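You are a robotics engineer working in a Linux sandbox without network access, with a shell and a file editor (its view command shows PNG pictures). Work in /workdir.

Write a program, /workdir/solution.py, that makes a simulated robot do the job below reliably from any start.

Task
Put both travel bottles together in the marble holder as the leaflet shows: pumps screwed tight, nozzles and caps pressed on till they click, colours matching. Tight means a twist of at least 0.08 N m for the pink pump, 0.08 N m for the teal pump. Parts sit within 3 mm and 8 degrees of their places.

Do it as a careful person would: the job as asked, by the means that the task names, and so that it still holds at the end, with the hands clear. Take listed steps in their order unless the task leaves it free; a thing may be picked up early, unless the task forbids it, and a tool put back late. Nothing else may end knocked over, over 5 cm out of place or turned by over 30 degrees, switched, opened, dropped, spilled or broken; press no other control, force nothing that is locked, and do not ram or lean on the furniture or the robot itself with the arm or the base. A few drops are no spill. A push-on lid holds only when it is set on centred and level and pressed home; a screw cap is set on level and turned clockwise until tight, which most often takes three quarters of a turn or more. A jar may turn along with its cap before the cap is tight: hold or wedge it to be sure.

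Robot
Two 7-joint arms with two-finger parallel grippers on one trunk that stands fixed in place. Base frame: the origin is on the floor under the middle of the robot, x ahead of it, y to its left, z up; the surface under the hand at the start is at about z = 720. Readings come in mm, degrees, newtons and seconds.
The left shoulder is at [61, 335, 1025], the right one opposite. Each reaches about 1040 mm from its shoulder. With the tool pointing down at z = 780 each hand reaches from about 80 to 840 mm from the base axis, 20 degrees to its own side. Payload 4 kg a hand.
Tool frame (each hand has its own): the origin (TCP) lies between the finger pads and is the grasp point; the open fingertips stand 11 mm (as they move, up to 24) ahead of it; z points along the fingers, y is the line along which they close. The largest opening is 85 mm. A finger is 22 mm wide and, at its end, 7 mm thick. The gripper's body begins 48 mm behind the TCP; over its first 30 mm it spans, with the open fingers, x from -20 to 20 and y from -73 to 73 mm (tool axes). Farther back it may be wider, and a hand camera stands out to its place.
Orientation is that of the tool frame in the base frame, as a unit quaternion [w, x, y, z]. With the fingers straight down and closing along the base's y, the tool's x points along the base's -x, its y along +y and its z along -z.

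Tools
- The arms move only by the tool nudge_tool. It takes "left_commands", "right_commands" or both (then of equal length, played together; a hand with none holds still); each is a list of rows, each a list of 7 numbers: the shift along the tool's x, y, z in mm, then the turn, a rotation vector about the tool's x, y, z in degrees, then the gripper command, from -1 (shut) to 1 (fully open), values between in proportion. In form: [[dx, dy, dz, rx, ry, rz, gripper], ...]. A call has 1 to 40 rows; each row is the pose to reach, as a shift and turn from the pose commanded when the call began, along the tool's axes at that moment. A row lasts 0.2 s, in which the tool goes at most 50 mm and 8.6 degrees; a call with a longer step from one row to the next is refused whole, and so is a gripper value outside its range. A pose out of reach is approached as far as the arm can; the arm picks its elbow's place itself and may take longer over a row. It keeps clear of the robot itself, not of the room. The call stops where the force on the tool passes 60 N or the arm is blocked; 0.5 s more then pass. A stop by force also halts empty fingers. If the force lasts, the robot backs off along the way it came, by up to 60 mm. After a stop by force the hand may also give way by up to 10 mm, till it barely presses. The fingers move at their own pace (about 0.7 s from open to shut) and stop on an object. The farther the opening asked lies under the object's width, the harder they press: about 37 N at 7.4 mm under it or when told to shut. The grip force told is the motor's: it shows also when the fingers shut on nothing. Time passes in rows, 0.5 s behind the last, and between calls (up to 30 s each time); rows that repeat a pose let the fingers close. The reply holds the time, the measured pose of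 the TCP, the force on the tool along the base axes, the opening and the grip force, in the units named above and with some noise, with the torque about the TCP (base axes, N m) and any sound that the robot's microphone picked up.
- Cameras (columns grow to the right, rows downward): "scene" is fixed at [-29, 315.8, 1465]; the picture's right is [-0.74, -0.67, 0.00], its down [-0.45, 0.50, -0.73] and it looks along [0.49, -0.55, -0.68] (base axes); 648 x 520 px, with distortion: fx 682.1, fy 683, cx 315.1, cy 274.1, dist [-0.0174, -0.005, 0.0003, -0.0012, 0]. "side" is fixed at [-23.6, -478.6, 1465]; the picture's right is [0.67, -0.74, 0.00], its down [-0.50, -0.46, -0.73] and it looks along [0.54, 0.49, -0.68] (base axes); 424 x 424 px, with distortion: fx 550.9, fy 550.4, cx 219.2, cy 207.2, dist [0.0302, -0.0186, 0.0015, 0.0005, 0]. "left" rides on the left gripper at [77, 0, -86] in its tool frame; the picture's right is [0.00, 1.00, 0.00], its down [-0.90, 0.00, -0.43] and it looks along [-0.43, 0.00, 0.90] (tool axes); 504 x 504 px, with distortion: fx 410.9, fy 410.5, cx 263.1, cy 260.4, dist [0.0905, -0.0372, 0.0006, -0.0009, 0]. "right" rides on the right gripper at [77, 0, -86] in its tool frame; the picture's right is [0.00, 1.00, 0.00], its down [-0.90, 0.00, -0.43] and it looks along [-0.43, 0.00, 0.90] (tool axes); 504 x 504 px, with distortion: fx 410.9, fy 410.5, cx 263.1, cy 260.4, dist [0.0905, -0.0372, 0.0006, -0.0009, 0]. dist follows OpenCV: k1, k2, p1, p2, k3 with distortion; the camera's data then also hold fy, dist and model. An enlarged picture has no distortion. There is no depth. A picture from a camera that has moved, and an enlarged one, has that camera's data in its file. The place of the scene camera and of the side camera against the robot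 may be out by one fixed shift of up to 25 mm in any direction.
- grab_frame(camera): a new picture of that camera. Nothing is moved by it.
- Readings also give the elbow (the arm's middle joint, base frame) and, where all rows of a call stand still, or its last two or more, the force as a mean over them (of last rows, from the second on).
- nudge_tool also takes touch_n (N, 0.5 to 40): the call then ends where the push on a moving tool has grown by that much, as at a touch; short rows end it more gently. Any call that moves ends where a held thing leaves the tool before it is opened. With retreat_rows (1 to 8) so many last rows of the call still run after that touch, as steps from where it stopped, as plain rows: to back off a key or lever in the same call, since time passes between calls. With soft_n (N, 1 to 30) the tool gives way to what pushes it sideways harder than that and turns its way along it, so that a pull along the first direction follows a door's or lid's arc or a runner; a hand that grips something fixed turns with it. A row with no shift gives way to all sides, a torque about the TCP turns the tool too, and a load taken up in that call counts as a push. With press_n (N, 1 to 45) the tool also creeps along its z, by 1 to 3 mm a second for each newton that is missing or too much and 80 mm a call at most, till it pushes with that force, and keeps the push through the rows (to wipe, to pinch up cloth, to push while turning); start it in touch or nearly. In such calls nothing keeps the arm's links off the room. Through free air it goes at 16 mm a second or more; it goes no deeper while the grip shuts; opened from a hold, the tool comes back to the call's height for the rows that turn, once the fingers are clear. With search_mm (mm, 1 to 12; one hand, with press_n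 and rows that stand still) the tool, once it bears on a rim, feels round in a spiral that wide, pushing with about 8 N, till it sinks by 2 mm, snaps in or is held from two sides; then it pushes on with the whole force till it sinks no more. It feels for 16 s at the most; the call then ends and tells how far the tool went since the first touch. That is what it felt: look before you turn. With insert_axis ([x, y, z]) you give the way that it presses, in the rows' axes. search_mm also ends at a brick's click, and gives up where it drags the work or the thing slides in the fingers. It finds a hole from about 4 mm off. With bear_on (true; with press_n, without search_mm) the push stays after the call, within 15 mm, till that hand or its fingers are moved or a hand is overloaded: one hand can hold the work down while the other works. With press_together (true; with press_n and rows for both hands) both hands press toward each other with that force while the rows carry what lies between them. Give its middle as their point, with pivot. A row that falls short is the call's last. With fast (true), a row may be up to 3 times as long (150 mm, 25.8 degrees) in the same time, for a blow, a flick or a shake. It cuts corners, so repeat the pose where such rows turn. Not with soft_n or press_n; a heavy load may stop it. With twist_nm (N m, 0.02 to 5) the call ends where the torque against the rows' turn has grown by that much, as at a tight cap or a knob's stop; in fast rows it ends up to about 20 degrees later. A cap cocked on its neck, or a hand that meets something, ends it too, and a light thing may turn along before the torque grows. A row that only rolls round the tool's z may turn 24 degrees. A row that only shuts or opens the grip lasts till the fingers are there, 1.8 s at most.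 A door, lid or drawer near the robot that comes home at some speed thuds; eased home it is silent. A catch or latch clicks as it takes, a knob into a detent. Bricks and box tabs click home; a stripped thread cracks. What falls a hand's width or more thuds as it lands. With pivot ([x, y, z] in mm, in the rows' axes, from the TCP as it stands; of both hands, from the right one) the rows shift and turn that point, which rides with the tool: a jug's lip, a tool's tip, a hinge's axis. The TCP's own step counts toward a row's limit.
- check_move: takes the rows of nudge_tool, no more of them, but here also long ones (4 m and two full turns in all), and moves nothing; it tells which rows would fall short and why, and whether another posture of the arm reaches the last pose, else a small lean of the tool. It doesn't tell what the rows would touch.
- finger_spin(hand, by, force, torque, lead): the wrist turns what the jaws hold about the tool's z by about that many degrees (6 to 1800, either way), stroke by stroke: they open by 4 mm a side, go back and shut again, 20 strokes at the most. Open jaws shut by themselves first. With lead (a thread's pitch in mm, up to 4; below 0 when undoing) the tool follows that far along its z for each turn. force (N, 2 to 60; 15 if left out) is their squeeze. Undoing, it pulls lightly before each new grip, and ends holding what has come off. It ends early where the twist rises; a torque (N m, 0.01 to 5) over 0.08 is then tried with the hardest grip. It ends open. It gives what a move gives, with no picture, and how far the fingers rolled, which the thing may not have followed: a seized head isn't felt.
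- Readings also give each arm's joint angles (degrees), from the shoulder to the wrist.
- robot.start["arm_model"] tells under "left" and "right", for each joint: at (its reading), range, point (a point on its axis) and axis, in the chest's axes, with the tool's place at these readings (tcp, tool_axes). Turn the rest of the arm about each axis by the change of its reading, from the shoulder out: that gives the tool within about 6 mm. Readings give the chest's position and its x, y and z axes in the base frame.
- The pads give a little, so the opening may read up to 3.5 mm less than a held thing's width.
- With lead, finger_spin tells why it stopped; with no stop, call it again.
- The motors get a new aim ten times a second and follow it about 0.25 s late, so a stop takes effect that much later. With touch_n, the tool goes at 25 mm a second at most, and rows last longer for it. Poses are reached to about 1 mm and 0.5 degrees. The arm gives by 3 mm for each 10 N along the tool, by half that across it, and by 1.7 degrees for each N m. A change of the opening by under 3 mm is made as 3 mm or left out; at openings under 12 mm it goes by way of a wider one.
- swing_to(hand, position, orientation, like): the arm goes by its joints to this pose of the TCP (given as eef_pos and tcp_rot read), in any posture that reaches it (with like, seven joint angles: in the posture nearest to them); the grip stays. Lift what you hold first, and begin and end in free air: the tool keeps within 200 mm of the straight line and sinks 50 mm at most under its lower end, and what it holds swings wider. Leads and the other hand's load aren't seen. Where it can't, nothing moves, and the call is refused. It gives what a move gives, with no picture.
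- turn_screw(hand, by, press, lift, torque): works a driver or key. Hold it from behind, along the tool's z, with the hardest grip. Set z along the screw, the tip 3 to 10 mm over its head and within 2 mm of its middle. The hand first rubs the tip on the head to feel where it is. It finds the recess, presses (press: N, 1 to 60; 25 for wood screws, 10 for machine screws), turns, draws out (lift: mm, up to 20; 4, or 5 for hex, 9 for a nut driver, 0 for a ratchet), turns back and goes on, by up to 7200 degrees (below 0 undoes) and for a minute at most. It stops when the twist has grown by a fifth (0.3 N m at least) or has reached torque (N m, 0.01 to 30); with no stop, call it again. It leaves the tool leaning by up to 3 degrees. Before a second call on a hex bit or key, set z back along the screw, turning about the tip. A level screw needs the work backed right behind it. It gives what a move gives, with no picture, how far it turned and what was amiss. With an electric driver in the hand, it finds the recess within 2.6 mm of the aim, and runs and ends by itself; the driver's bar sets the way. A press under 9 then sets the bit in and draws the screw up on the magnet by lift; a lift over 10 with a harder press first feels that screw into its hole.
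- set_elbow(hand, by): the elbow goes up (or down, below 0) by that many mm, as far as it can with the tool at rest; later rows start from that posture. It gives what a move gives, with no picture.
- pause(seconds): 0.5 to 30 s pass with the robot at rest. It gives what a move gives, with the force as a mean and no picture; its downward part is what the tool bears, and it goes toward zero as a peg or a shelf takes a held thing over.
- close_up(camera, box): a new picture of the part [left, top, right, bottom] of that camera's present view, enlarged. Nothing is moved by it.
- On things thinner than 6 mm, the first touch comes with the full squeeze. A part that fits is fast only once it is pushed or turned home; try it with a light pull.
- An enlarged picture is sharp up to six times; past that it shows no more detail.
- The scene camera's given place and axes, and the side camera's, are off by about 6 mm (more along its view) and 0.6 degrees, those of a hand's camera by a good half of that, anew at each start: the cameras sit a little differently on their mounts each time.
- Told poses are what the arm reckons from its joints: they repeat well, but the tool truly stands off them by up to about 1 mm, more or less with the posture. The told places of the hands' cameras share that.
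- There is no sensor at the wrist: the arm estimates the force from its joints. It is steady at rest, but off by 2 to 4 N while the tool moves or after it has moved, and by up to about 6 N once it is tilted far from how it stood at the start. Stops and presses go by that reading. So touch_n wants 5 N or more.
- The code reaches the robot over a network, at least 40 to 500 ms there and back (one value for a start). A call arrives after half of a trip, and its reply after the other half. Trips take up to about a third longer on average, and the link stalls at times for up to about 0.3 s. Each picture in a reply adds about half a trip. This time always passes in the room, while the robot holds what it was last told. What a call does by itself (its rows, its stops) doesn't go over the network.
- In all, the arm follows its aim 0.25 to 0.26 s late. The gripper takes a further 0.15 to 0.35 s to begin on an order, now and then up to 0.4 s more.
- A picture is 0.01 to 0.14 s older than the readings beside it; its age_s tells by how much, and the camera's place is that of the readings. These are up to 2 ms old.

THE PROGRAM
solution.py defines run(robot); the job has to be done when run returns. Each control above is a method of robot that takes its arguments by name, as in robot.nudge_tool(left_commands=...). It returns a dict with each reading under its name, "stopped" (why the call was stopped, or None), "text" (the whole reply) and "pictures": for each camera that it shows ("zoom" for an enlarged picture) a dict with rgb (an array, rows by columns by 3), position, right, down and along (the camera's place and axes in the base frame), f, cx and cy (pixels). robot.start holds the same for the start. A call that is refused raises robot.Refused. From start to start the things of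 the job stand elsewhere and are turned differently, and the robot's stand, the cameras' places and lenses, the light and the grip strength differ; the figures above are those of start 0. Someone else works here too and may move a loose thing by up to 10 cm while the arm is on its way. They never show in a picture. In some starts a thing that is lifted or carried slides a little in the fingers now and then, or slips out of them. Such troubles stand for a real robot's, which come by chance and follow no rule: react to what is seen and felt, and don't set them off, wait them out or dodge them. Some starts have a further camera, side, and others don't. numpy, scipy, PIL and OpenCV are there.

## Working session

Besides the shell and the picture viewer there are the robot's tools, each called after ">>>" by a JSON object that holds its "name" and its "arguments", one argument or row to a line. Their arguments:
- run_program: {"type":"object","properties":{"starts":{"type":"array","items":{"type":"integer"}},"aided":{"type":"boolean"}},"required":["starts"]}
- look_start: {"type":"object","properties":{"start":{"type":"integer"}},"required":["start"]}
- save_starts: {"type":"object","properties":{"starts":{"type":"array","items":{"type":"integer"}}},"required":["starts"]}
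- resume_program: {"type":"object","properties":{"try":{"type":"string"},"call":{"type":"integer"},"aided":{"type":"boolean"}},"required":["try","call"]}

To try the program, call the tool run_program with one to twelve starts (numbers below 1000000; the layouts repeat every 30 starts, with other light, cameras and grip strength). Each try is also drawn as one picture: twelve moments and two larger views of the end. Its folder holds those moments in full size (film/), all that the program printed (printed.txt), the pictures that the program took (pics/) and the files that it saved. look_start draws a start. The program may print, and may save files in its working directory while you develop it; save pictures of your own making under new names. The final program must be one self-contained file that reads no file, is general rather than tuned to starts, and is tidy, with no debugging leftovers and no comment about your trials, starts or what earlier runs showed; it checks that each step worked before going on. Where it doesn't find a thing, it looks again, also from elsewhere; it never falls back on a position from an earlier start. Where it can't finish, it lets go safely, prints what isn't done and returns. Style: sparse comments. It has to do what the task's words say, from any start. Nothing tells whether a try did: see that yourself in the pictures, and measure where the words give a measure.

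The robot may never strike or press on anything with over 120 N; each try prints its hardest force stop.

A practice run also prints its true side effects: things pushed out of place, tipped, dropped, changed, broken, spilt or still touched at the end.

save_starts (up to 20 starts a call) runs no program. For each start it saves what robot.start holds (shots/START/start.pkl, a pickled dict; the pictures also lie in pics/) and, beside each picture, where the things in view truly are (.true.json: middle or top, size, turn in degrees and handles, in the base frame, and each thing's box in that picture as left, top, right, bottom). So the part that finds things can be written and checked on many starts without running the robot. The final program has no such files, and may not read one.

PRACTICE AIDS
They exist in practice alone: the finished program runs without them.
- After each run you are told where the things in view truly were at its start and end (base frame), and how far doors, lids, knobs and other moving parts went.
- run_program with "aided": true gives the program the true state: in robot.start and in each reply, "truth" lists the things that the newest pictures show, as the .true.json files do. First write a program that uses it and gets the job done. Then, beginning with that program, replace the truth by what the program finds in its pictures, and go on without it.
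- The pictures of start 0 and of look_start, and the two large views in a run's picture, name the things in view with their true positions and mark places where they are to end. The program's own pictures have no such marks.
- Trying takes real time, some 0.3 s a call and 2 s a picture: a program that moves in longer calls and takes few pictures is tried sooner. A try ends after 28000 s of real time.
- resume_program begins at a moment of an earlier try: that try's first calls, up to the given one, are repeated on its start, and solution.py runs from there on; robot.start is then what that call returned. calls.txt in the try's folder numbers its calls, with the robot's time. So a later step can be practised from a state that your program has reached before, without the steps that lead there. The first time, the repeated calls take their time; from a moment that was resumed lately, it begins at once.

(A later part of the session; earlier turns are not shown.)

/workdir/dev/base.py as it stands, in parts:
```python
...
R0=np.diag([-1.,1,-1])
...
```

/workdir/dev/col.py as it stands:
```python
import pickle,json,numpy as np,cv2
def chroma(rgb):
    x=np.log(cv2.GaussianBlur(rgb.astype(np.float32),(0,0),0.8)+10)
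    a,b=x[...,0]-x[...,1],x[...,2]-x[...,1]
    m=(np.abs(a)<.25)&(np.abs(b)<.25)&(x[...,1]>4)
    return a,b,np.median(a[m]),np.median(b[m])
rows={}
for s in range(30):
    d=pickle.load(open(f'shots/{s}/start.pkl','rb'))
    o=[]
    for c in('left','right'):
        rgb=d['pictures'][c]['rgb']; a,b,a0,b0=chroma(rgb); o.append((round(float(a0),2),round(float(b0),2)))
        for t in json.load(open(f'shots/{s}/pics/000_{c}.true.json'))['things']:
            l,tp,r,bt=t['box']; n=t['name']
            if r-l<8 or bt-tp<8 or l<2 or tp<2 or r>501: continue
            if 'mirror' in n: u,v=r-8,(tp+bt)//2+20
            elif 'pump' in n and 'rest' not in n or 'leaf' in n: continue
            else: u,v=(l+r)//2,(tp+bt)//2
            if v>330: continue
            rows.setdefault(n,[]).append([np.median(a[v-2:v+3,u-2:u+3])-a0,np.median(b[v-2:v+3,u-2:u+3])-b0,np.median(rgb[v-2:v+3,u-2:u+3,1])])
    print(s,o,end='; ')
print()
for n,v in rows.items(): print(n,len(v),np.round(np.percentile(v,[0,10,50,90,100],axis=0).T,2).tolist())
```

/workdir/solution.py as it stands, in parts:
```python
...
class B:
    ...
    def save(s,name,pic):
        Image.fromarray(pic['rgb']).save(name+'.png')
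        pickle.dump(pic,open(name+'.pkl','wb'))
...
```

View /workdir/dev/a.png

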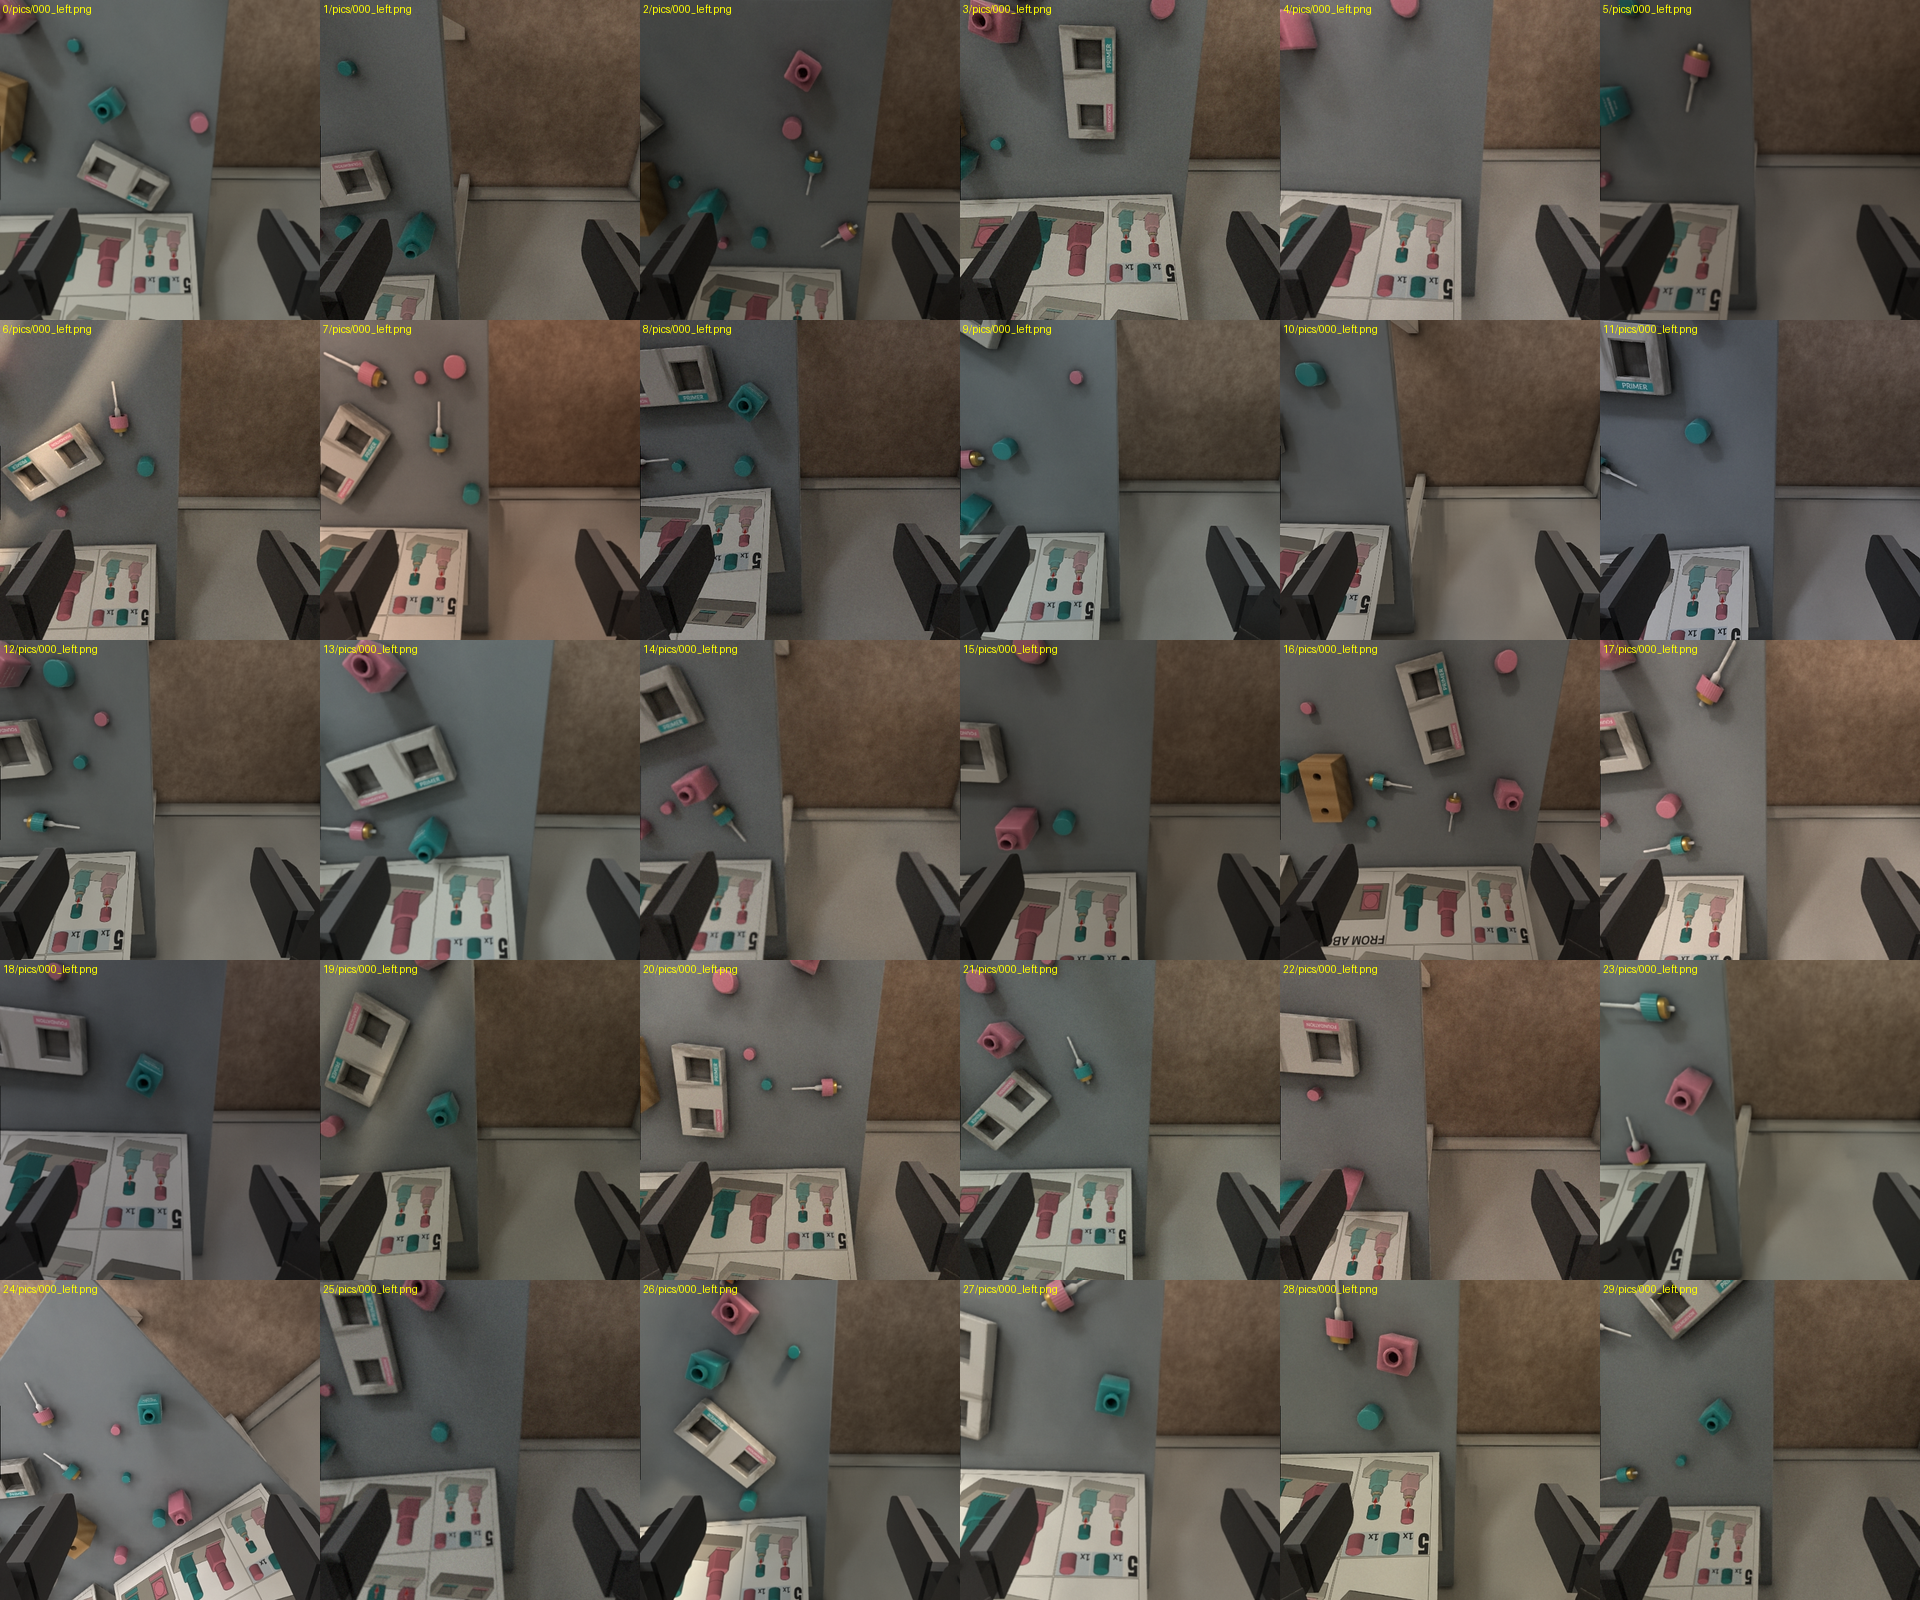

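```bash
cd /workdir; sed -i "s/            l,tp,r,bt=t\['box'\]/            if 'box' not in t: continue\n            l,tp,r,bt=t['box']/" dev/col.py; python3 dev/col.py
```

```text
0 [(0.0, -0.06), (-0.03, -0.03)]; 1 [(0.06, -0.11), (-0.04, 0.01)]; 2 [(-0.01, -0.04), (0.02, -0.06)]; 3 [(0.02, -0.07), (-0.0, -0.06)]; 4 [(0.04, -0.05), (0.04, -0.04)]; 5 [(0.07, -0.08), (0.03, -0.03)]; 6 [(0.06, -0.09), (0.06, -0.1)]; 7 [(0.13, -0.11), (0.07, -0.06)]; 8 [(0.04, -0.05), (0.04, -0.04)]; 9 [(-0.02, -0.04), (-0.07, 0.02)]; 10 [(0.06, -0.08), (0.03, -0.04)]; 11 [(0.01, 0.02), (-0.0, 0.04)]; 12 [(0.03, -0.07), (-0.01, -0.03)]; 13 [(-0.03, -0.04), (0.05, -0.08)]; 14 [(0.07, -0.1), (-0.01, -0.03)]; 15 [(0.04, -0.08), (0.01, -0.05)]; 16 [(0.04, -0.06), (0.07, -0.08)]; 17 [(0.08, -0.09), (0.05, -0.05)]; 18 [(0.02, -0.01), (-0.01, 0.0)]; 19 [(0.03, -0.11), (0.02, -0.1)]; 20 [(0.05, -0.08), (0.07, -0.07)]; 21 [(-0.0, -0.08), (0.04, -0.07)]; 22 [(0.09, -0.1), (0.05, -0.09)]; 23 [(0.03, -0.11), (-0.02, -0.03)]; 24 [(0.01, -0.02), (0.02, -0.04)]; 25 [(0.01, -0.05), (-0.01, -0.03)]; 26 [(0.01, -0.07), (0.08, -0.11)]; 27 [(0.03, -0.08), (0.04, -0.06)]; 28 [(0.04, -0.12), (0.01, -0.08)]; 29 [(0.04, -0.1), (0.04, -0.07)]; 
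marble bottle holder 10 [[0.01, 0.01, 0.01, 0.04, 0.05], [-0.05, -0.04, -0.01, 0.0, 0.01], [115.0, 117.7, 144.0, 158.5, 163.0]]
teal travel bottle 16 [[-1.25, -1.19, -1.08, -0.92, -0.78], [-0.01, 0.0, 0.03, 0.04, 0.04], [48.0, 66.5, 90.5, 110.0, 118.0]]
pink bottle cap 15 [[0.41, 0.44, 0.45, 0.49, 0.5], [0.11, 0.12, 0.14, 0.16, 0.16], [62.0, 82.0, 91.0, 105.6, 113.0]]
teal nozzle 24 [[-1.1, -0.91, -0.79, -0.72, -0.6], [-0.02, -0.01, 0.01, 0.04, 0.06], [58.0, 80.3, 98.5, 112.4, 131.0]]
teal bottle cap 14 [[-0.91, -0.9, -0.81, -0.76, -0.73], [-0.0, 0.01, 0.03, 0.05, 0.06], [81.0, 83.7, 98.5, 106.5, 108.0]]
opal globe 78 [[-0.02, -0.0, 0.01, 0.03, 0.07], [-0.09, -0.03, -0.01, 0.01, 0.02], [139.0, 148.4, 169.5, 209.3, 254.0]]
led module 14 [[0.18, 0.2, 0.22, 0.24, 0.24], [-1.34, -1.3, -1.15, -1.05, -1.01], [131.0, 138.1, 161.0, 180.7, 188.0]]
pink nozzle 17 [[0.39, 0.42, 0.45, 0.48, 0.49], [0.13, 0.13, 0.14, 0.16, 0.19], [74.0, 80.2, 85.0, 110.4, 116.0]]
pump rest 23 [[0.21, 0.22, 0.24, 0.25, 0.25], [-0.39, -0.39, -0.37, -0.37, -0.34], [79.0, 84.4, 95.0, 119.0, 124.0]]
pink travel bottle 14 [[0.42, 0.43, 0.48, 0.52, 0.54], [0.08, 0.11, 0.15, 0.2, 0.21], [2.0, 58.0, 66.0, 91.7, 114.0]]
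```

```bash
cd /workdir; cat > dev/v0.py <<'E'
import numpy as np, cv2, pickle, glob
from scipy.spatial.transform import Rotation as Rot
from scipy.optimize import least_squares
from scipy.ndimage import map_coordinates, gaussian_filter1d
def Rz(a): return Rot.from_euler('z',a,degrees=True).as_matrix()
def Ry(a): return Rot.from_euler('y',a,degrees=True).as_matrix()
def rv(v): return Rot.from_rotvec(v,degrees=True).as_matrix()
class View:
    def __init__(s,pic,white=None):
        s.rgb=pic['rgb']; s.f=pic['f']
        s.K=np.array([[pic['f'],0,pic['cx']],[0,pic.get('fy',pic['f']),pic['cy']],[0,0,1]])
        s.dist=np.array(pic.get('dist',np.zeros(5)),float)
        u,_,vt=np.linalg.svd(np.array([pic['right'],pic['down'],pic['along']],float)); s.R0=u@vt; s.p0=np.array(pic['position'],float)
        x=cv2.GaussianBlur(s.rgb.astype(np.float32),(0,0),.8)+10
        L=np.log(x); a,b=L[...,0]-L[...,1],L[...,2]-L[...,1]
        if white is None:
            m=(abs(a)<.2)&(abs(b)<.2)&(L[...,1]>4); white=np.median(a[m]),np.median(b[m])
        s.white=white; a=a-white[0]; b=b-white[1]
        r,g,bl=x[...,0]*np.exp(-white[0]),x[...,1],x[...,2]*np.exp(-white[1])
        s.grey=g
        s.mask={'pink':(a+.65*b>.25)&(b>.02+0*a),'teal':(a<-.3),'gold':(b<-.25)&(a>0.03)}
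        s.lin={'pink':(r-g)+.65*(bl-g),'teal':g-r,'gold':g-bl}
    def pose(s,cal): return rv(cal[3:])@s.R0, s.p0+s.R0.T@cal[:3]
    def proj(s,P,cal):
        R,p=s.pose(cal); q=(P-p)@R.T; return q[:,:2]/q[:,2:]*s.f
    def pix(s,q):
        P=np.c_[q/s.f,np.ones(len(q))]
        return cv2.projectPoints(P,np.zeros(3),np.zeros(3),s.K,s.dist)[0][:,0]
    def outline(s,c):
        m=cv2.morphologyEx(s.mask[c].astype(np.uint8),cv2.MORPH_CLOSE,np.ones((3,3)))
        out=[]
        for k in cv2.findContours(m,cv2.RETR_EXTERNAL,cv2.CHAIN_APPROX_NONE)[0]:
            if cv2.contourArea(k)<25: continue
            p=gaussian_filter1d(k[:,0].astype(float),2,axis=0,mode='wrap'); t=np.roll(p,-1,0)-np.roll(p,1,0)
            n=np.c_[-t[:,1],t[:,0]]/(np.linalg.norm(t,axis=1)[:,None]+1e-9)
            d=np.arange(-4,4.01,.25); q=p[:,None]+d[None,:,None]*n[:,None]
            v=map_coordinates(s.lin[c],[q[...,1],q[...,0]],order=1,mode='nearest')
            g=np.maximum(v[:,:-4]-v[:,4:],0); g=np.maximum(g-.6*g.max(1,keepdims=True),0)
            e=p+n*((g*d[2:-2]).sum(1)/(g.sum(1)+1e-9))[:,None]
            out.append(e[(p.min(1)>4)&(p.max(1)<s.rgb.shape[0]-5)])
        e=np.vstack(out+[np.zeros((0,2))])
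        return cv2.undistortPoints(e[:,None],s.K,s.dist)[:,0]*s.f if len(e) else e
def sdist(V,q):
    H=V[cv2.convexHull(V.astype(np.float32),returnPoints=False)[:,0]]
    t=np.roll(H,-1,0)-H; n=np.c_[t[:,1],-t[:,0]]/(np.linalg.norm(t,axis=1)[:,None]+1e-12)
    return (q@n.T-(H*n).sum(1)).max(1)
A=np.linspace(0,2*np.pi,48,endpoint=False)
def lathe(*rz): return np.vstack([np.c_[r*np.cos(A),r*np.sin(A),0*A+z] for r,z in rz])
def cyl(r,z0,z1,b=0.): return lathe((r,z0),(r,z1-b),(r-.3*b,z1-.3*b),(r-b,z1))
def box(a,b,z0,z1,r=0.):
    C=np.array([[i*(a-r),j*(b-r),z] for i in(1,-1) for j in(1,-1) for z in(z0+r,z1-r)])
    D=np.array([[i,j,k] for i in(-1,0,1) for j in(-1,0,1) for k in(-1,0,1) if i or j or k],float); D/=np.linalg.norm(D,axis=1)[:,None]
    return (C[:,None]+r*D).reshape(-1,3) if r else C
def load(pat):
    o=[];w=None
    for f in sorted(glob.glob(pat)):
        p=pickle.load(open(f,'rb')); v=View(p,None if 'dist' in p else w)
        if 'dist' in p: w=v.white
        v.name=f.split('/')[-1][:-4]; v.pic=p; o.append(v)
    return o
def draw(v,solids,cal,im=None,k=2):
    if im is None: im=cv2.resize(v.rgb,None,fx=k,fy=k,interpolation=cv2.INTER_CUBIC)
    for S in solids:
        q=v.pix(v.proj(S,cal)); H=cv2.convexHull(q.astype(np.float32))
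        cv2.polylines(im,[(((H+.5)*k-.5)*16).astype(np.int32)],True,(255,255,0),1,cv2.LINE_AA,4)
    return im
E
cat > dev/geo.py <<'E'
import sys; sys.path.insert(0,'/workdir/dev')
from v0 import *
V=load('/workdir/runs/004_start3/0[0-3]*.pkl')[:38]
P=dict(c0=0,c1=0,c2=0,c3=0,c4=0,c5=0,hx=493,hy=129,hyaw=178,hz=747.5,ls=38,lw=19,lh=4.5,
  bx=419,by=25,byaw=-21,bw=17,bh=58,br=2,nr=9,nh=70,cx=400,cy=222,cr=13.5,ch=27,cb=1.5,zx=580,zy=-20,zr=8,zh=15,zb=1,
  px=385,py=56,pyaw=-50,pr=13.5,pl=9,gr=10,gl=6,pt=0.)
names=list(P); x0=np.array(list(P.values()),float)
def model(x):
    p=dict(zip(names,x)); M=[]
    T=lambda S,R,t:S@R.T+t
    Rh=Rz(p['hyaw']); th=[p['hx'],p['hy'],p['hz']]
    lab=box(p['lw'],p['lh'],0,0)
    M.append(('pink',[T(lab+[-p['ls'],-26,0],Rh,th)])); M.append(('teal',[T(lab+[p['ls'],-26,0],Rh,th)]))
    M.append(('pink',[T(S,Rz(p['byaw']),[p['bx'],p['by'],720]) for S in(box(p['bw'],p['bw'],0,p['bh'],p['br']),cyl(p['nr'],p['bh'],p['nh'],.5))]))
    M.append(('pink',[cyl(p['cr'],0,p['ch'],p['cb'])+[p['cx'],p['cy'],720]]))
    M.append(('teal',[cyl(p['zr'],0,p['zh'],p['zb'])+[p['zx'],p['zy'],720]]))
    Rp=Rz(p['pyaw'])@Ry(90+p['pt']); tp=[p['px'],p['py'],720+p['pr']]
    M.append(('pink',[T(cyl(p['pr'],-p['pl'],p['pl']),Rp,tp)]))
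    M.append(('gold',[T(cyl(p['gr'],p['pl'],p['pl']+p['gl']),Rp,tp)]))
    return M,(Rp,tp,Rh,th)
O=[{c:v.outline(c) for c in('pink','teal','gold')} for v in V]
x=x0.copy()
for gate,sc in((8,3),(4,1),(2,.4),(1,.2),(.8,.15)):
    obs=[]; M,_=model(x)
    for v,o in zip(V,O):
        for i,(c,Ss) in enumerate(M):
            if not len(o[c]): continue
            R,p=v.pose(x[:6]); dep=(Ss[0].mean(0)-p)@R[2]
            if dep<60 or dep>300: continue
            d=np.min([sdist(v.proj(S,x[:6]),o[c]) for S in Ss],0)*dep/v.f
            q=o[c][abs(d)<gate]
            if len(q)>40: obs.append((v,i,q[::max(1,len(q)//60)],dep/v.f))
    def res(x):
        M,_=model(x)
        return np.concatenate([np.min([sdist(v.proj(S,x[:6]),q) for S in M[i][1]],0)*k for v,i,q,k in obs]+[(x-x0)*.02])
    r=least_squares(res,x,loss='cauchy',f_scale=sc,max_nfev=12,diff_step=None,x_scale='jac'); x=r.x
    print(gate,len(obs),np.median(abs(r.fun)))
print({n:round(float(a),2) for n,a in zip(names,x)})
pickle.dump((x,model(x)),open('/workdir/dev/geo.pkl','wb'))
M,(Rp,tp,Rh,th)=model(x)
ex=[S@Rp.T+tp for S in(cyl(2.2,15,22),cyl(4,-18,0),cyl(1.8,-57,-18))]+[S@Rh.T+th for S in(box(72,34,-27,0),box(19,19,0,0)+[38,0,0],box(19,19,0,0)+[-38,0,0])]
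ims=[draw(V[i],[S for c,Ss in M for S in Ss]+ex,x[:6],k=1.25) for i in(1,3,13,17,21,25)]
cv2.imwrite('/workdir/dev/a.png',np.vstack([np.hstack(ims[:3]),np.hstack(ims[3:])])[...,::-1])
E
time python3 dev/geo.py
```

```text
8 116 0.2076342099286672
4 116 0.16871381613856581
2 114 0.1350884237692671
1 113 0.12244764007404764
0.8 113 0.11698644045052113
{'c0': -1.98, 'c1': -0.87, 'c2': 0.55, 'c3': 0.19, 'c4': 0.58, 'c5': -0.17, 'hx': 493.19, 'hy': 128.68, 'hyaw': 178.49, 'hz': 747.27, 'ls': 40.06, 'lw': 19.95, 'lh': 4.48, 'bx': 418.83, 'by': 25.09, 'byaw': -21.58, 'bw': 16.98, 'bh': 57.97, 'br': 3.09, 'nr': 8.58, 'nh': 69.9, 'cx': 400.0, 'cy': 221.88, 'cr': 13.45, 'ch': 26.46, 'cb': 1.3, 'zx': 579.38, 'zy': -20.48, 'zr': 7.68, 'zh': 14.84, 'zb': -0.16, 'px': 378.49, 'py': 54.24, 'pyaw': -62.89, 'pr': 13.44, 'pl': 8.35, 'gr': 9.87, 'gl': 6.24, 'pt': -0.06}
real	0m21.079s
user	0m24.430s
sys	0m0.691s
```

View /workdir/dev/a.png

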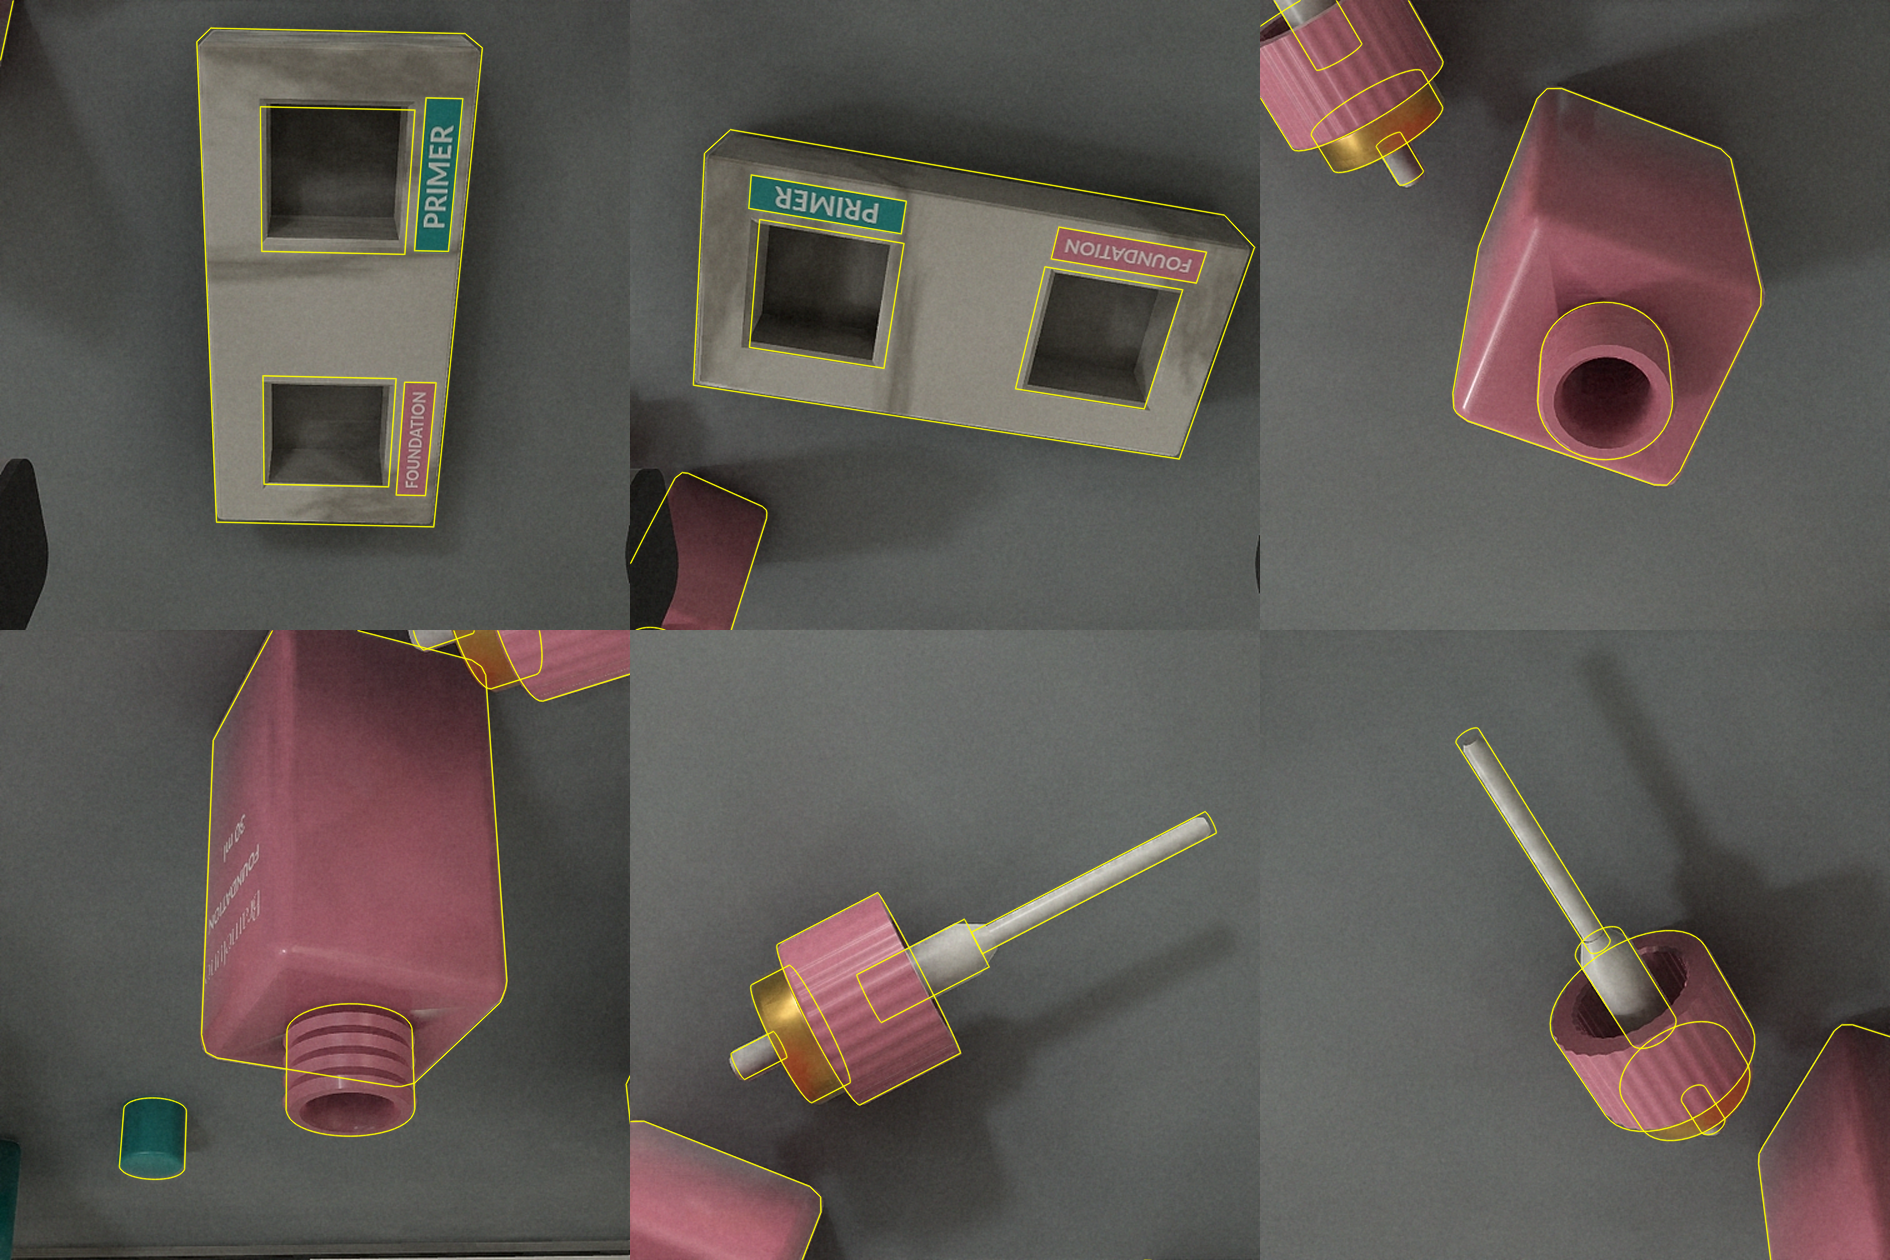

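```bash
cd /workdir; cat > dev/base.py <<'E'
import numpy as np, cv2, pickle
from scipy.spatial.transform import Rotation as Rot
from PIL import Image
def Rq(q): return Rot.from_quat([q[1],q[2],q[3],q[0]]).as_matrix()
R0=np.diag([-1.,1,-1])
def Rz(a): return Rot.from_euler('z',a,degrees=True).as_matrix()
def Ry(a): return Rot.from_euler('y',a,degrees=True).as_matrix()
def O(yaw,tilt=0): return Rz(yaw)@Ry(tilt)@R0
def G(w): return w/42.5-1
class B:
    def __init__(s,robot,g=None):
        s.r=robot; s.last=dict(robot.start); s.g=g or {'left':1.,'right':1.}; s.n=0
    def pose(s,h): return np.array(s.last[h+'_eef_pos'],float),Rq(s.last[h+'_tcp_rot'])
    def call(s,name,h,tag='',**k):
        r=getattr(s.r,name)(**k); s.last.update(r); s.show(tag or name,h,r); return r
    def show(s,tag,h,r):
        ex={k:v for k,v in r.items() if v is not None and not k.startswith(('left_','right_','chest','t','pictures','right joints','left joints'))}
        print(tag,r.get('t'),r.get(h+'_eef_pos'),'F',r.get(h+'_force'),'Mz',r.get(h+'_moment')[2],'w',r.get(h+'_grip_width'),r.get(h+'_gripper_force'),'J',[int(x) for x in r.get(h+'_joint angles')],ex or '')
    def move(s,h,p,R=None,g=None,step=30,rstep=8,hold=0,tag='',**k):
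        p0,Ra=s.pose(h)
        if R is None: R=Ra
        if g is not None: s.g[h]=g
        d=Ra.T@(np.array(p)-p0); rv=Rot.from_matrix(Ra.T@R).as_rotvec(degrees=True)
        n=int(max(1,np.ceil(np.linalg.norm(d)/step),np.ceil(np.linalg.norm(rv)/rstep)))
        rows=[[*(d*i/n),*(rv*i/n),s.g[h]] for i in range(1,n+1)]
        rows+=[rows[-1]]*hold
        rows=[[float(x) for x in r] for r in rows]
        return s.call('nudge_tool',h,tag or 'move',**{h+'_commands':rows},**k)
    def fine(s,h,p,R,**k):
        s.move(h,p,R,**k); s.move(h,p,R,tag=' fine')
    def rel(s,h,d,**k): return s.move(h,s.pose(h)[0]+d,**k)
    def grip(s,h,g):
        s.g[h]=g; return s.call('nudge_tool',h,'grip',**{h+'_commands':[[0,0,0,0,0,0,g]]*2})
    def look(s,h,P,R,d=200):
        s.move(h,np.array(P,float)-R@(np.array([77,0,-86.])+d*np.array([-.43,0,.903])),R,hold=1)
    def snap(s,h,tag='',z=0,P=None):
        if z==0:
            r=s.r.grab_frame(camera=h); pic=r['pictures'][h]
        else:
            p,R=s.pose(h); u,v=263,260
            if P is not None:
                q=R.T@(np.array(P)-p)-[77,0,-86]; u=263+411*q[1]/(q@[-.43,0,.903]); v=260+411*(q@[-.903,0,-.43])/(q@[-.43,0,.903])
            w=252/z; u=np.clip(u,w,504-w); v=np.clip(v,w,504-w)
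            r=s.r.close_up(camera=h,box=[int(u-w),int(v-w),int(u+w),int(v+w)]); pic=r['pictures']['zoom']
        pic=dict(pic); pic['hand']=h; pic['tcp']={k:s.pose(k) for k in('left','right')}; pic['w']={k:s.last[k+'_grip_width'] for k in('left','right')}
        name=f'{s.n:03d}_{tag}'; s.n+=1
        Image.fromarray(pic['rgb']).save(name+'.png'); pickle.dump(pic,open(name+'.pkl','wb'))
        if r.get('truth'): print('  truth',[(t['name'],t['centre'],t['yaw'],t['tilt']) for t in r['truth'] if 'teal' in t['name'] or 'holder' in t['name']])
E
cat dev/base.py > solution.py; cat >> solution.py <<'E'
def run(robot):
    b=B(robot); h='right'; o='left'
    S=np.array([493.1,128.8,0])+Rz(178.4)@[40,0,0]
    b.move(o,[400,400,1000],O(0)); 
    b.move(h,[420,-100,900],O(90),g=G(27))
    b.move(h,[420,-100,760],O(90)); b.move(h,[420,-100,735],O(90),step=2,touch_n=6,tag='touch'); b.rel(h,[0,0,150])
    b.move(h,[606,-78,900],O(153),g=G(50))
    b.fine(h,[606,-78,783],O(153)); b.grip(h,-1); b.rel(h,[0,0,80]); b.snap(h,'bottle_in_hand')
    b.fine(h,S+[0,0,820],O(178.4)); b.snap(h,'over')
    b.move(h,S+[0,0,780],O(178.4),step=3,touch_n=8,tag='touch'); b.grip(h,G(44)); b.rel(h,[0,0,100]); b.snap(h,'placed')
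    C=np.array([320.8,-129.9,733.5]); Rg=O(241,45); off=np.array([-1,0,17.5])
    b.move(h,[330,-150,880],O(241),g=G(42)); b.snap(h,'pumplying')
    b.move(h,C-Rg@off+[0,0,60],Rg); b.fine(h,C-Rg@off,Rg,step=15); b.snap(h,'pump_pre'); b.grip(h,-1); b.rel(h,[0,0,160]); b.snap(h,'pump_in_hand')
    b.move(h,[380,-50,920],O(150,0)); Ri=O(70,-45)
    b.move(h,S+[0,0,870]-Ri@off,Ri)
    b.move(o,[600,330,900],O(270-100,0)); 
    b.move(o,[500,330,880],O(60,20)); 
    b.fine(h,S+[0,0,862]-Ri@off,Ri); b.snap(h,'pump_over'); b.snap(o,'obs')
    b.move(h,S+[0,0,815]-Ri@off,Ri,step=3,touch_n=6,tag='touch'); b.snap(h,'pump_half')
    b.move(h,S+[0,0,790]-Ri@off,Ri,step=1,touch_n=6,tag='touch'); b.snap(h,'pump_on')
    b.grip(h,G(40)); b.snap(h,'released'); b.rel(h,Ri@[0,0,-50]); b.snap(h,'back',3,S+[0,0,800]); b.rel(h,[0,0,40])
E
```

```text
(no output)
```

>>> {"name": "run_program", "arguments": {
  "starts": [3],
  "aided": true
}}

```text
start 3: the program crashed; ended at 19 s after 15 calls; force stops 0; side effects: none; picture: runs/005_start3/film.png
truly, at the start (base frame, mm): marble bottle holder middle [493.0, 129.0, 734.0], turned 178.0 degrees; pink travel bottle middle [419.0, 25.0, 755.0], turned -21.0 degrees; teal travel bottle middle [606.0, -78.0, 755.0], turned -27.0 degrees; pink pump middle [371.0, 70.0, 734.0], turned -63.0 degrees; pink nozzle middle [527.0, -193.0, 727.0], turned -68.0 degrees; pink bottle cap middle [400.0, 222.0, 733.0], turned -135.0 degrees; teal pump middle [329.0, -115.0, 734.0], turned -119.0 degrees; teal nozzle middle [580.0, -20.0, 727.0], turned 69.0 degrees; teal bottle cap middle [342.0, 173.0, 733.0], turned 101.0 degrees; opal globe middle [506.0, -247.0, 741.0], turned -180.0 degrees; opal globe middle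 [579.0, -247.0, 741.0], turned -180.0 degrees; opal globe middle [433.0, -247.0, 741.0], turned -180.0 degrees; vanity mirror middle [508.0, -415.0, 738.0], turned -90.0 degrees; pump rest middle [518.0, -90.0, 749.0], turned -90.0 degrees; leaflet middle [767.0, -415.0, 853.0], turned -90.0 degrees; leaflet middle [777.0, 48.0, 853.0], turned -88.0 degrees
truly, at the end (base frame, mm): marble bottle holder middle [493.0, 129.0, 734.0], turned 178.0 degrees; pink travel bottle middle [419.0, 25.0, 755.0], turned -21.0 degrees; teal travel bottle middle [606.0, -78.0, 755.0], turned -27.0 degrees; pink pump middle [371.0, 70.0, 734.0], turned -63.0 degrees; pink nozzle middle [527.0, -193.0, 727.0], turned -68.0 degrees; pink bottle cap middle [400.0, 222.0, 733.0], turned -135.0 degrees; teal pump middle [329.0, -115.0, 734.0], turned -119.0 degrees; teal nozzle middle [580.0, -20.0, 727.0], turned 69.0 degrees; teal bottle cap middle [342.0, 173.0, 733.0], turned 101.0 degrees; pump rest middle [518.0, -90.0, 749.0], turned -90.0 degrees; opal globe middle [433.0, -247.0, 741.0], turned -180.0 degrees; opal globe middle [506.0, -247.0, 741.0], turned -180.0 degrees; opal globe middle [579.0, -247.0, 741.0], turned -180.0 degrees; led module middle [348.0, -300.0, 735.0], turned -180.0 degrees; led module middle [348.0, -347.0, 735.0], turned -180.0 degrees; led module middle [348.0, -394.0, 735.0], turned -180.0 degrees
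rees)'}
grip 16.0 [432.9, -98.1, 892.8] F [-0.8, 0.8, -2.1] Mz -0.01 w 0.0 34.7 J [-3, 86, -118, 100, 81, 116, 175] 
move 17.0 [431.0, -97.7, 928.1] F [0.4, -0.4, -0.8] Mz -0.04 w 0.0 35.2 J [-3, 82, -119, 97, 77, 117, 175] {'right hand out of reach, approached as far as the arm can': 'row 2 (row 2: joint 6, 7 at its end (1 is at the shoulder); short by 18.0 mm and 0.0 degrees)'}
  truth [('marble bottle holder', [493.0, 129.0, 734.0], 178.0, 0), ('teal travel bottle', [606.0, -78.0, 755.0], -27.0, 0), ('teal pump', [329.0, -115.0, 734.0], -119.0, 90), ('teal nozzle', [580.0, -20.0, 727.0], 69.0, 0), ('teal bottle cap', [342.0, 173.0, 733.0], 101.0, 0)]
move 18.0 [430.1, -95.8, 926.6] F [0.7, 0.0, -0.3] Mz 0.01 w 0.0 35.0 J [-3, 82, -119, 97, 77, 117, 175] {'right hand out of reach, approached as far as the arm can': 'row 1 (row 1: joint 6, 7 at its end (1 is at the shoulder); short by 22.0 mm and 7.0 degrees)'}
 fine 18.8 [428.6, -95.4, 926.7] F [0.2, -0.2, -0.6] Mz 0.0 w 0.0 35.0 J [-3, 82, -119, 98, 78, 117, 175] {'right hand out of reach, approached as far as the arm can': 'row 1 (row 1: joint 6, 7 at its end (1 is at the shoulder); short by 21.0 mm and 7.0 degrees)'}
  truth [('marble bottle holder', [493.0, 129.0, 734.0], 178.0, 0), ('teal travel bottle', [606.0, -78.0, 755.0], -27.0, 0), ('teal pump', [329.0, -115.0, 734.0], -119.0, 90), ('teal nozzle', [580.0, -20.0, 727.0], 69.0, 0), ('teal bottle cap', [342.0, 173.0, 733.0], 101.0, 0)]
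Traceback (most recent call last):
  File "solution.py", line 58, in run
    b.move(h,S+[0,0,780],O(178.4),step=3,touch_n=8,tag='touch'); b.grip(h,G(44)); b.rel(h,[0,0,100]); b.snap(h,'placed')
    ~~~~~~^^^^^^^^^^^^^^^^^^^^^^^^^^^^^^^^^^^^^^^^^^^^^^^^^^^^^
  File "solution.py", line 28, in move
    return s.call('nudge_tool',h,tag or 'move',**{h+'_commands':rows},**k)
           ~~~~~~^^^^^^^^^^^^^^^^^^^^^^^^^^^^^^^^^^^^^^^^^^^^^^^^^^^^^^^^^
  File "solution.py", line 15, in call
    r=getattr(s.r,name)(**k); s.last.update(r); s.show(tag or name,h,r); return r
Refused: the rows must be a list of 1 to 40 entries
```

```bash
cd /workdir; head -8 runs/005_start3/printed.txt | cut -c1-330
```

```text
move 2.4 [399.8, 399.8, 1000.3] F [-2.4, -4.1, -1.2] Mz 0.05 w 85.2 0.2 J [-59, 16, -58, 105, 14, 67, 175] 
move 5.3 [420.3, -100.5, 900.1] F [-1.8, 0.7, 0.2] Mz 0.15 w 27.3 0.1 J [-10, 70, -100, 101, 68, 96, 175] 
move 6.9 [419.9, -99.6, 759.5] F [-1.6, 1.1, 0.5] Mz 0.08 w 27.3 0.1 J [-9, 83, -89, 108, 84, 87, 171] 
touch 9.7 [418.5, -99.6, 743.4] F [-1.1, 0.2, 1.9] Mz -0.06 w 27.3 0.0 J [-9, 84, -87, 109, 86, 86, 170] {'stopped': "stopped in row 11 (right hand): the force on the tool changed by as much as was asked; the commanded pose now lies on the row's line, as far along as the tool got", 'stopped in row 11 (right hand)': "the force on
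move 11.6 [419.5, -100.6, 893.8] F [-2.1, 1.1, -0.3] Mz 0.02 w 27.3 0.0 J [-10, 70, -99, 102, 69, 95, 175] 
move 12.8 [433.3, -98.4, 893.9] F [-0.2, 0.6, -1.8] Mz -0.02 w 50.5 0.1 J [-3, 86, -118, 99, 81, 117, 175] {'right hand out of reach, approached as far as the arm can': 'row 1 (row 1: joint 6, 7 at its end (1 is at the shoulder); short by 10.0 mm and 3.0 degrees)'}
move 13.5 [433.1, -98.3, 893.0] F [-0.6, 0.5, -1.8] Mz -0.01 w 50.5 0.0 J [-3, 86, -117, 99, 81, 116, 175] {'right hand out of reach, approached as far as the arm can': 'row 1 (row 1: joint 6, 7 at its end (1 is at the shoulder); short by 26.0 mm and 7.0 degrees)'}
 fine 14.3 [432.9, -98.2, 892.7] F [-1.1, 0.9, -2.1] Mz -0.01 w 50.5 0.1 J [-3, 86, -118, 100, 81, 116, 175] {'right hand out of reach, approached as far as the arm can': 'row 1 (row 1: joint 6, 7 at its end (1 is at the shoulder); short by 25.0 mm and 7.0 degrees)'}
```

```bash
cd /workdir; python3 - <<'E'
s=open('dev/base.py').read()
s=s.replace("ex={k:v for k,v in r.items() if v is not None and not k.startswith(('left_','right_','chest','t','pictures','right joints','left joints'))}","ex={k:str(v)[:150].split('; the comm')[0] for k,v in r.items() if v is not None and not k.startswith(('left_','right_','chest','text','truth','pictures','right joints','left joints','stopped in')) and k!='t'}")
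open('dev/base.py','w').write(s)
E
cat dev/base.py > solution.py; cat >> solution.py <<'E'
def run(robot):
    b=B(robot); h='right'; o='left'
    S=np.array([493.1,128.8,0])+Rz(178.4)@[40,0,0]
    b.move(o,[400,400,1000],O(90)); 
    b.move(h,[606,-78,900],O(-27),g=G(50))
    b.fine(h,[606,-78,783],O(-27)); b.grip(h,-1); b.rel(h,[0,0,80]); b.snap(h,'bottle_in_hand')
    b.fine(h,S+[0,0,820],O(-1.6)); b.snap(h,'over')
    b.move(h,S+[0,0,780],O(-1.6),step=3,touch_n=8,tag='touch'); b.grip(h,G(44)); b.rel(h,[0,0,100]); b.snap(h,'placed')
    C=np.array([320.8,-129.9,733.5]); Rg=O(241,45); off=np.array([-1,0,17.5])
    b.move(h,[330,-150,880],O(241),g=G(42)); b.snap(h,'pumplying')
    b.move(h,C-Rg@off+[0,0,60],Rg); b.fine(h,C-Rg@off,Rg,step=15); b.snap(h,'pump_pre'); b.grip(h,-1); b.rel(h,[0,0,160]); b.snap(h,'pump_in_hand')
    b.move(h,[380,-50,920],O(0,0)); Ri=O(40,-45)
    b.move(h,S+[0,0,870]-Ri@off,Ri)
    b.move(o,[420,300,900],O(90,0)); 
    b.look(o,S+[0,0,810],O(-50,-30),260); 
    b.fine(h,S+[0,0,862]-Ri@off,Ri); b.snap(h,'pump_over'); b.snap(o,'obs',2)
    b.move(h,S+[0,0,815]-Ri@off,Ri,step=3,touch_n=6,tag='touch'); b.snap(h,'pump_half')
    b.move(h,S+[0,0,790]-Ri@off,Ri,step=1,touch_n=6,tag='touch'); b.snap(h,'pump_on'); b.snap(o,'obs',3)
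    b.grip(h,G(40)); b.snap(h,'released'); b.rel(h,Ri@[0,0,-50]); b.snap(h,'back',3,S+[0,0,800]); b.rel(h,[0,0,40]); b.snap(o,'obs',3)
E
```

```text
(no output)
```

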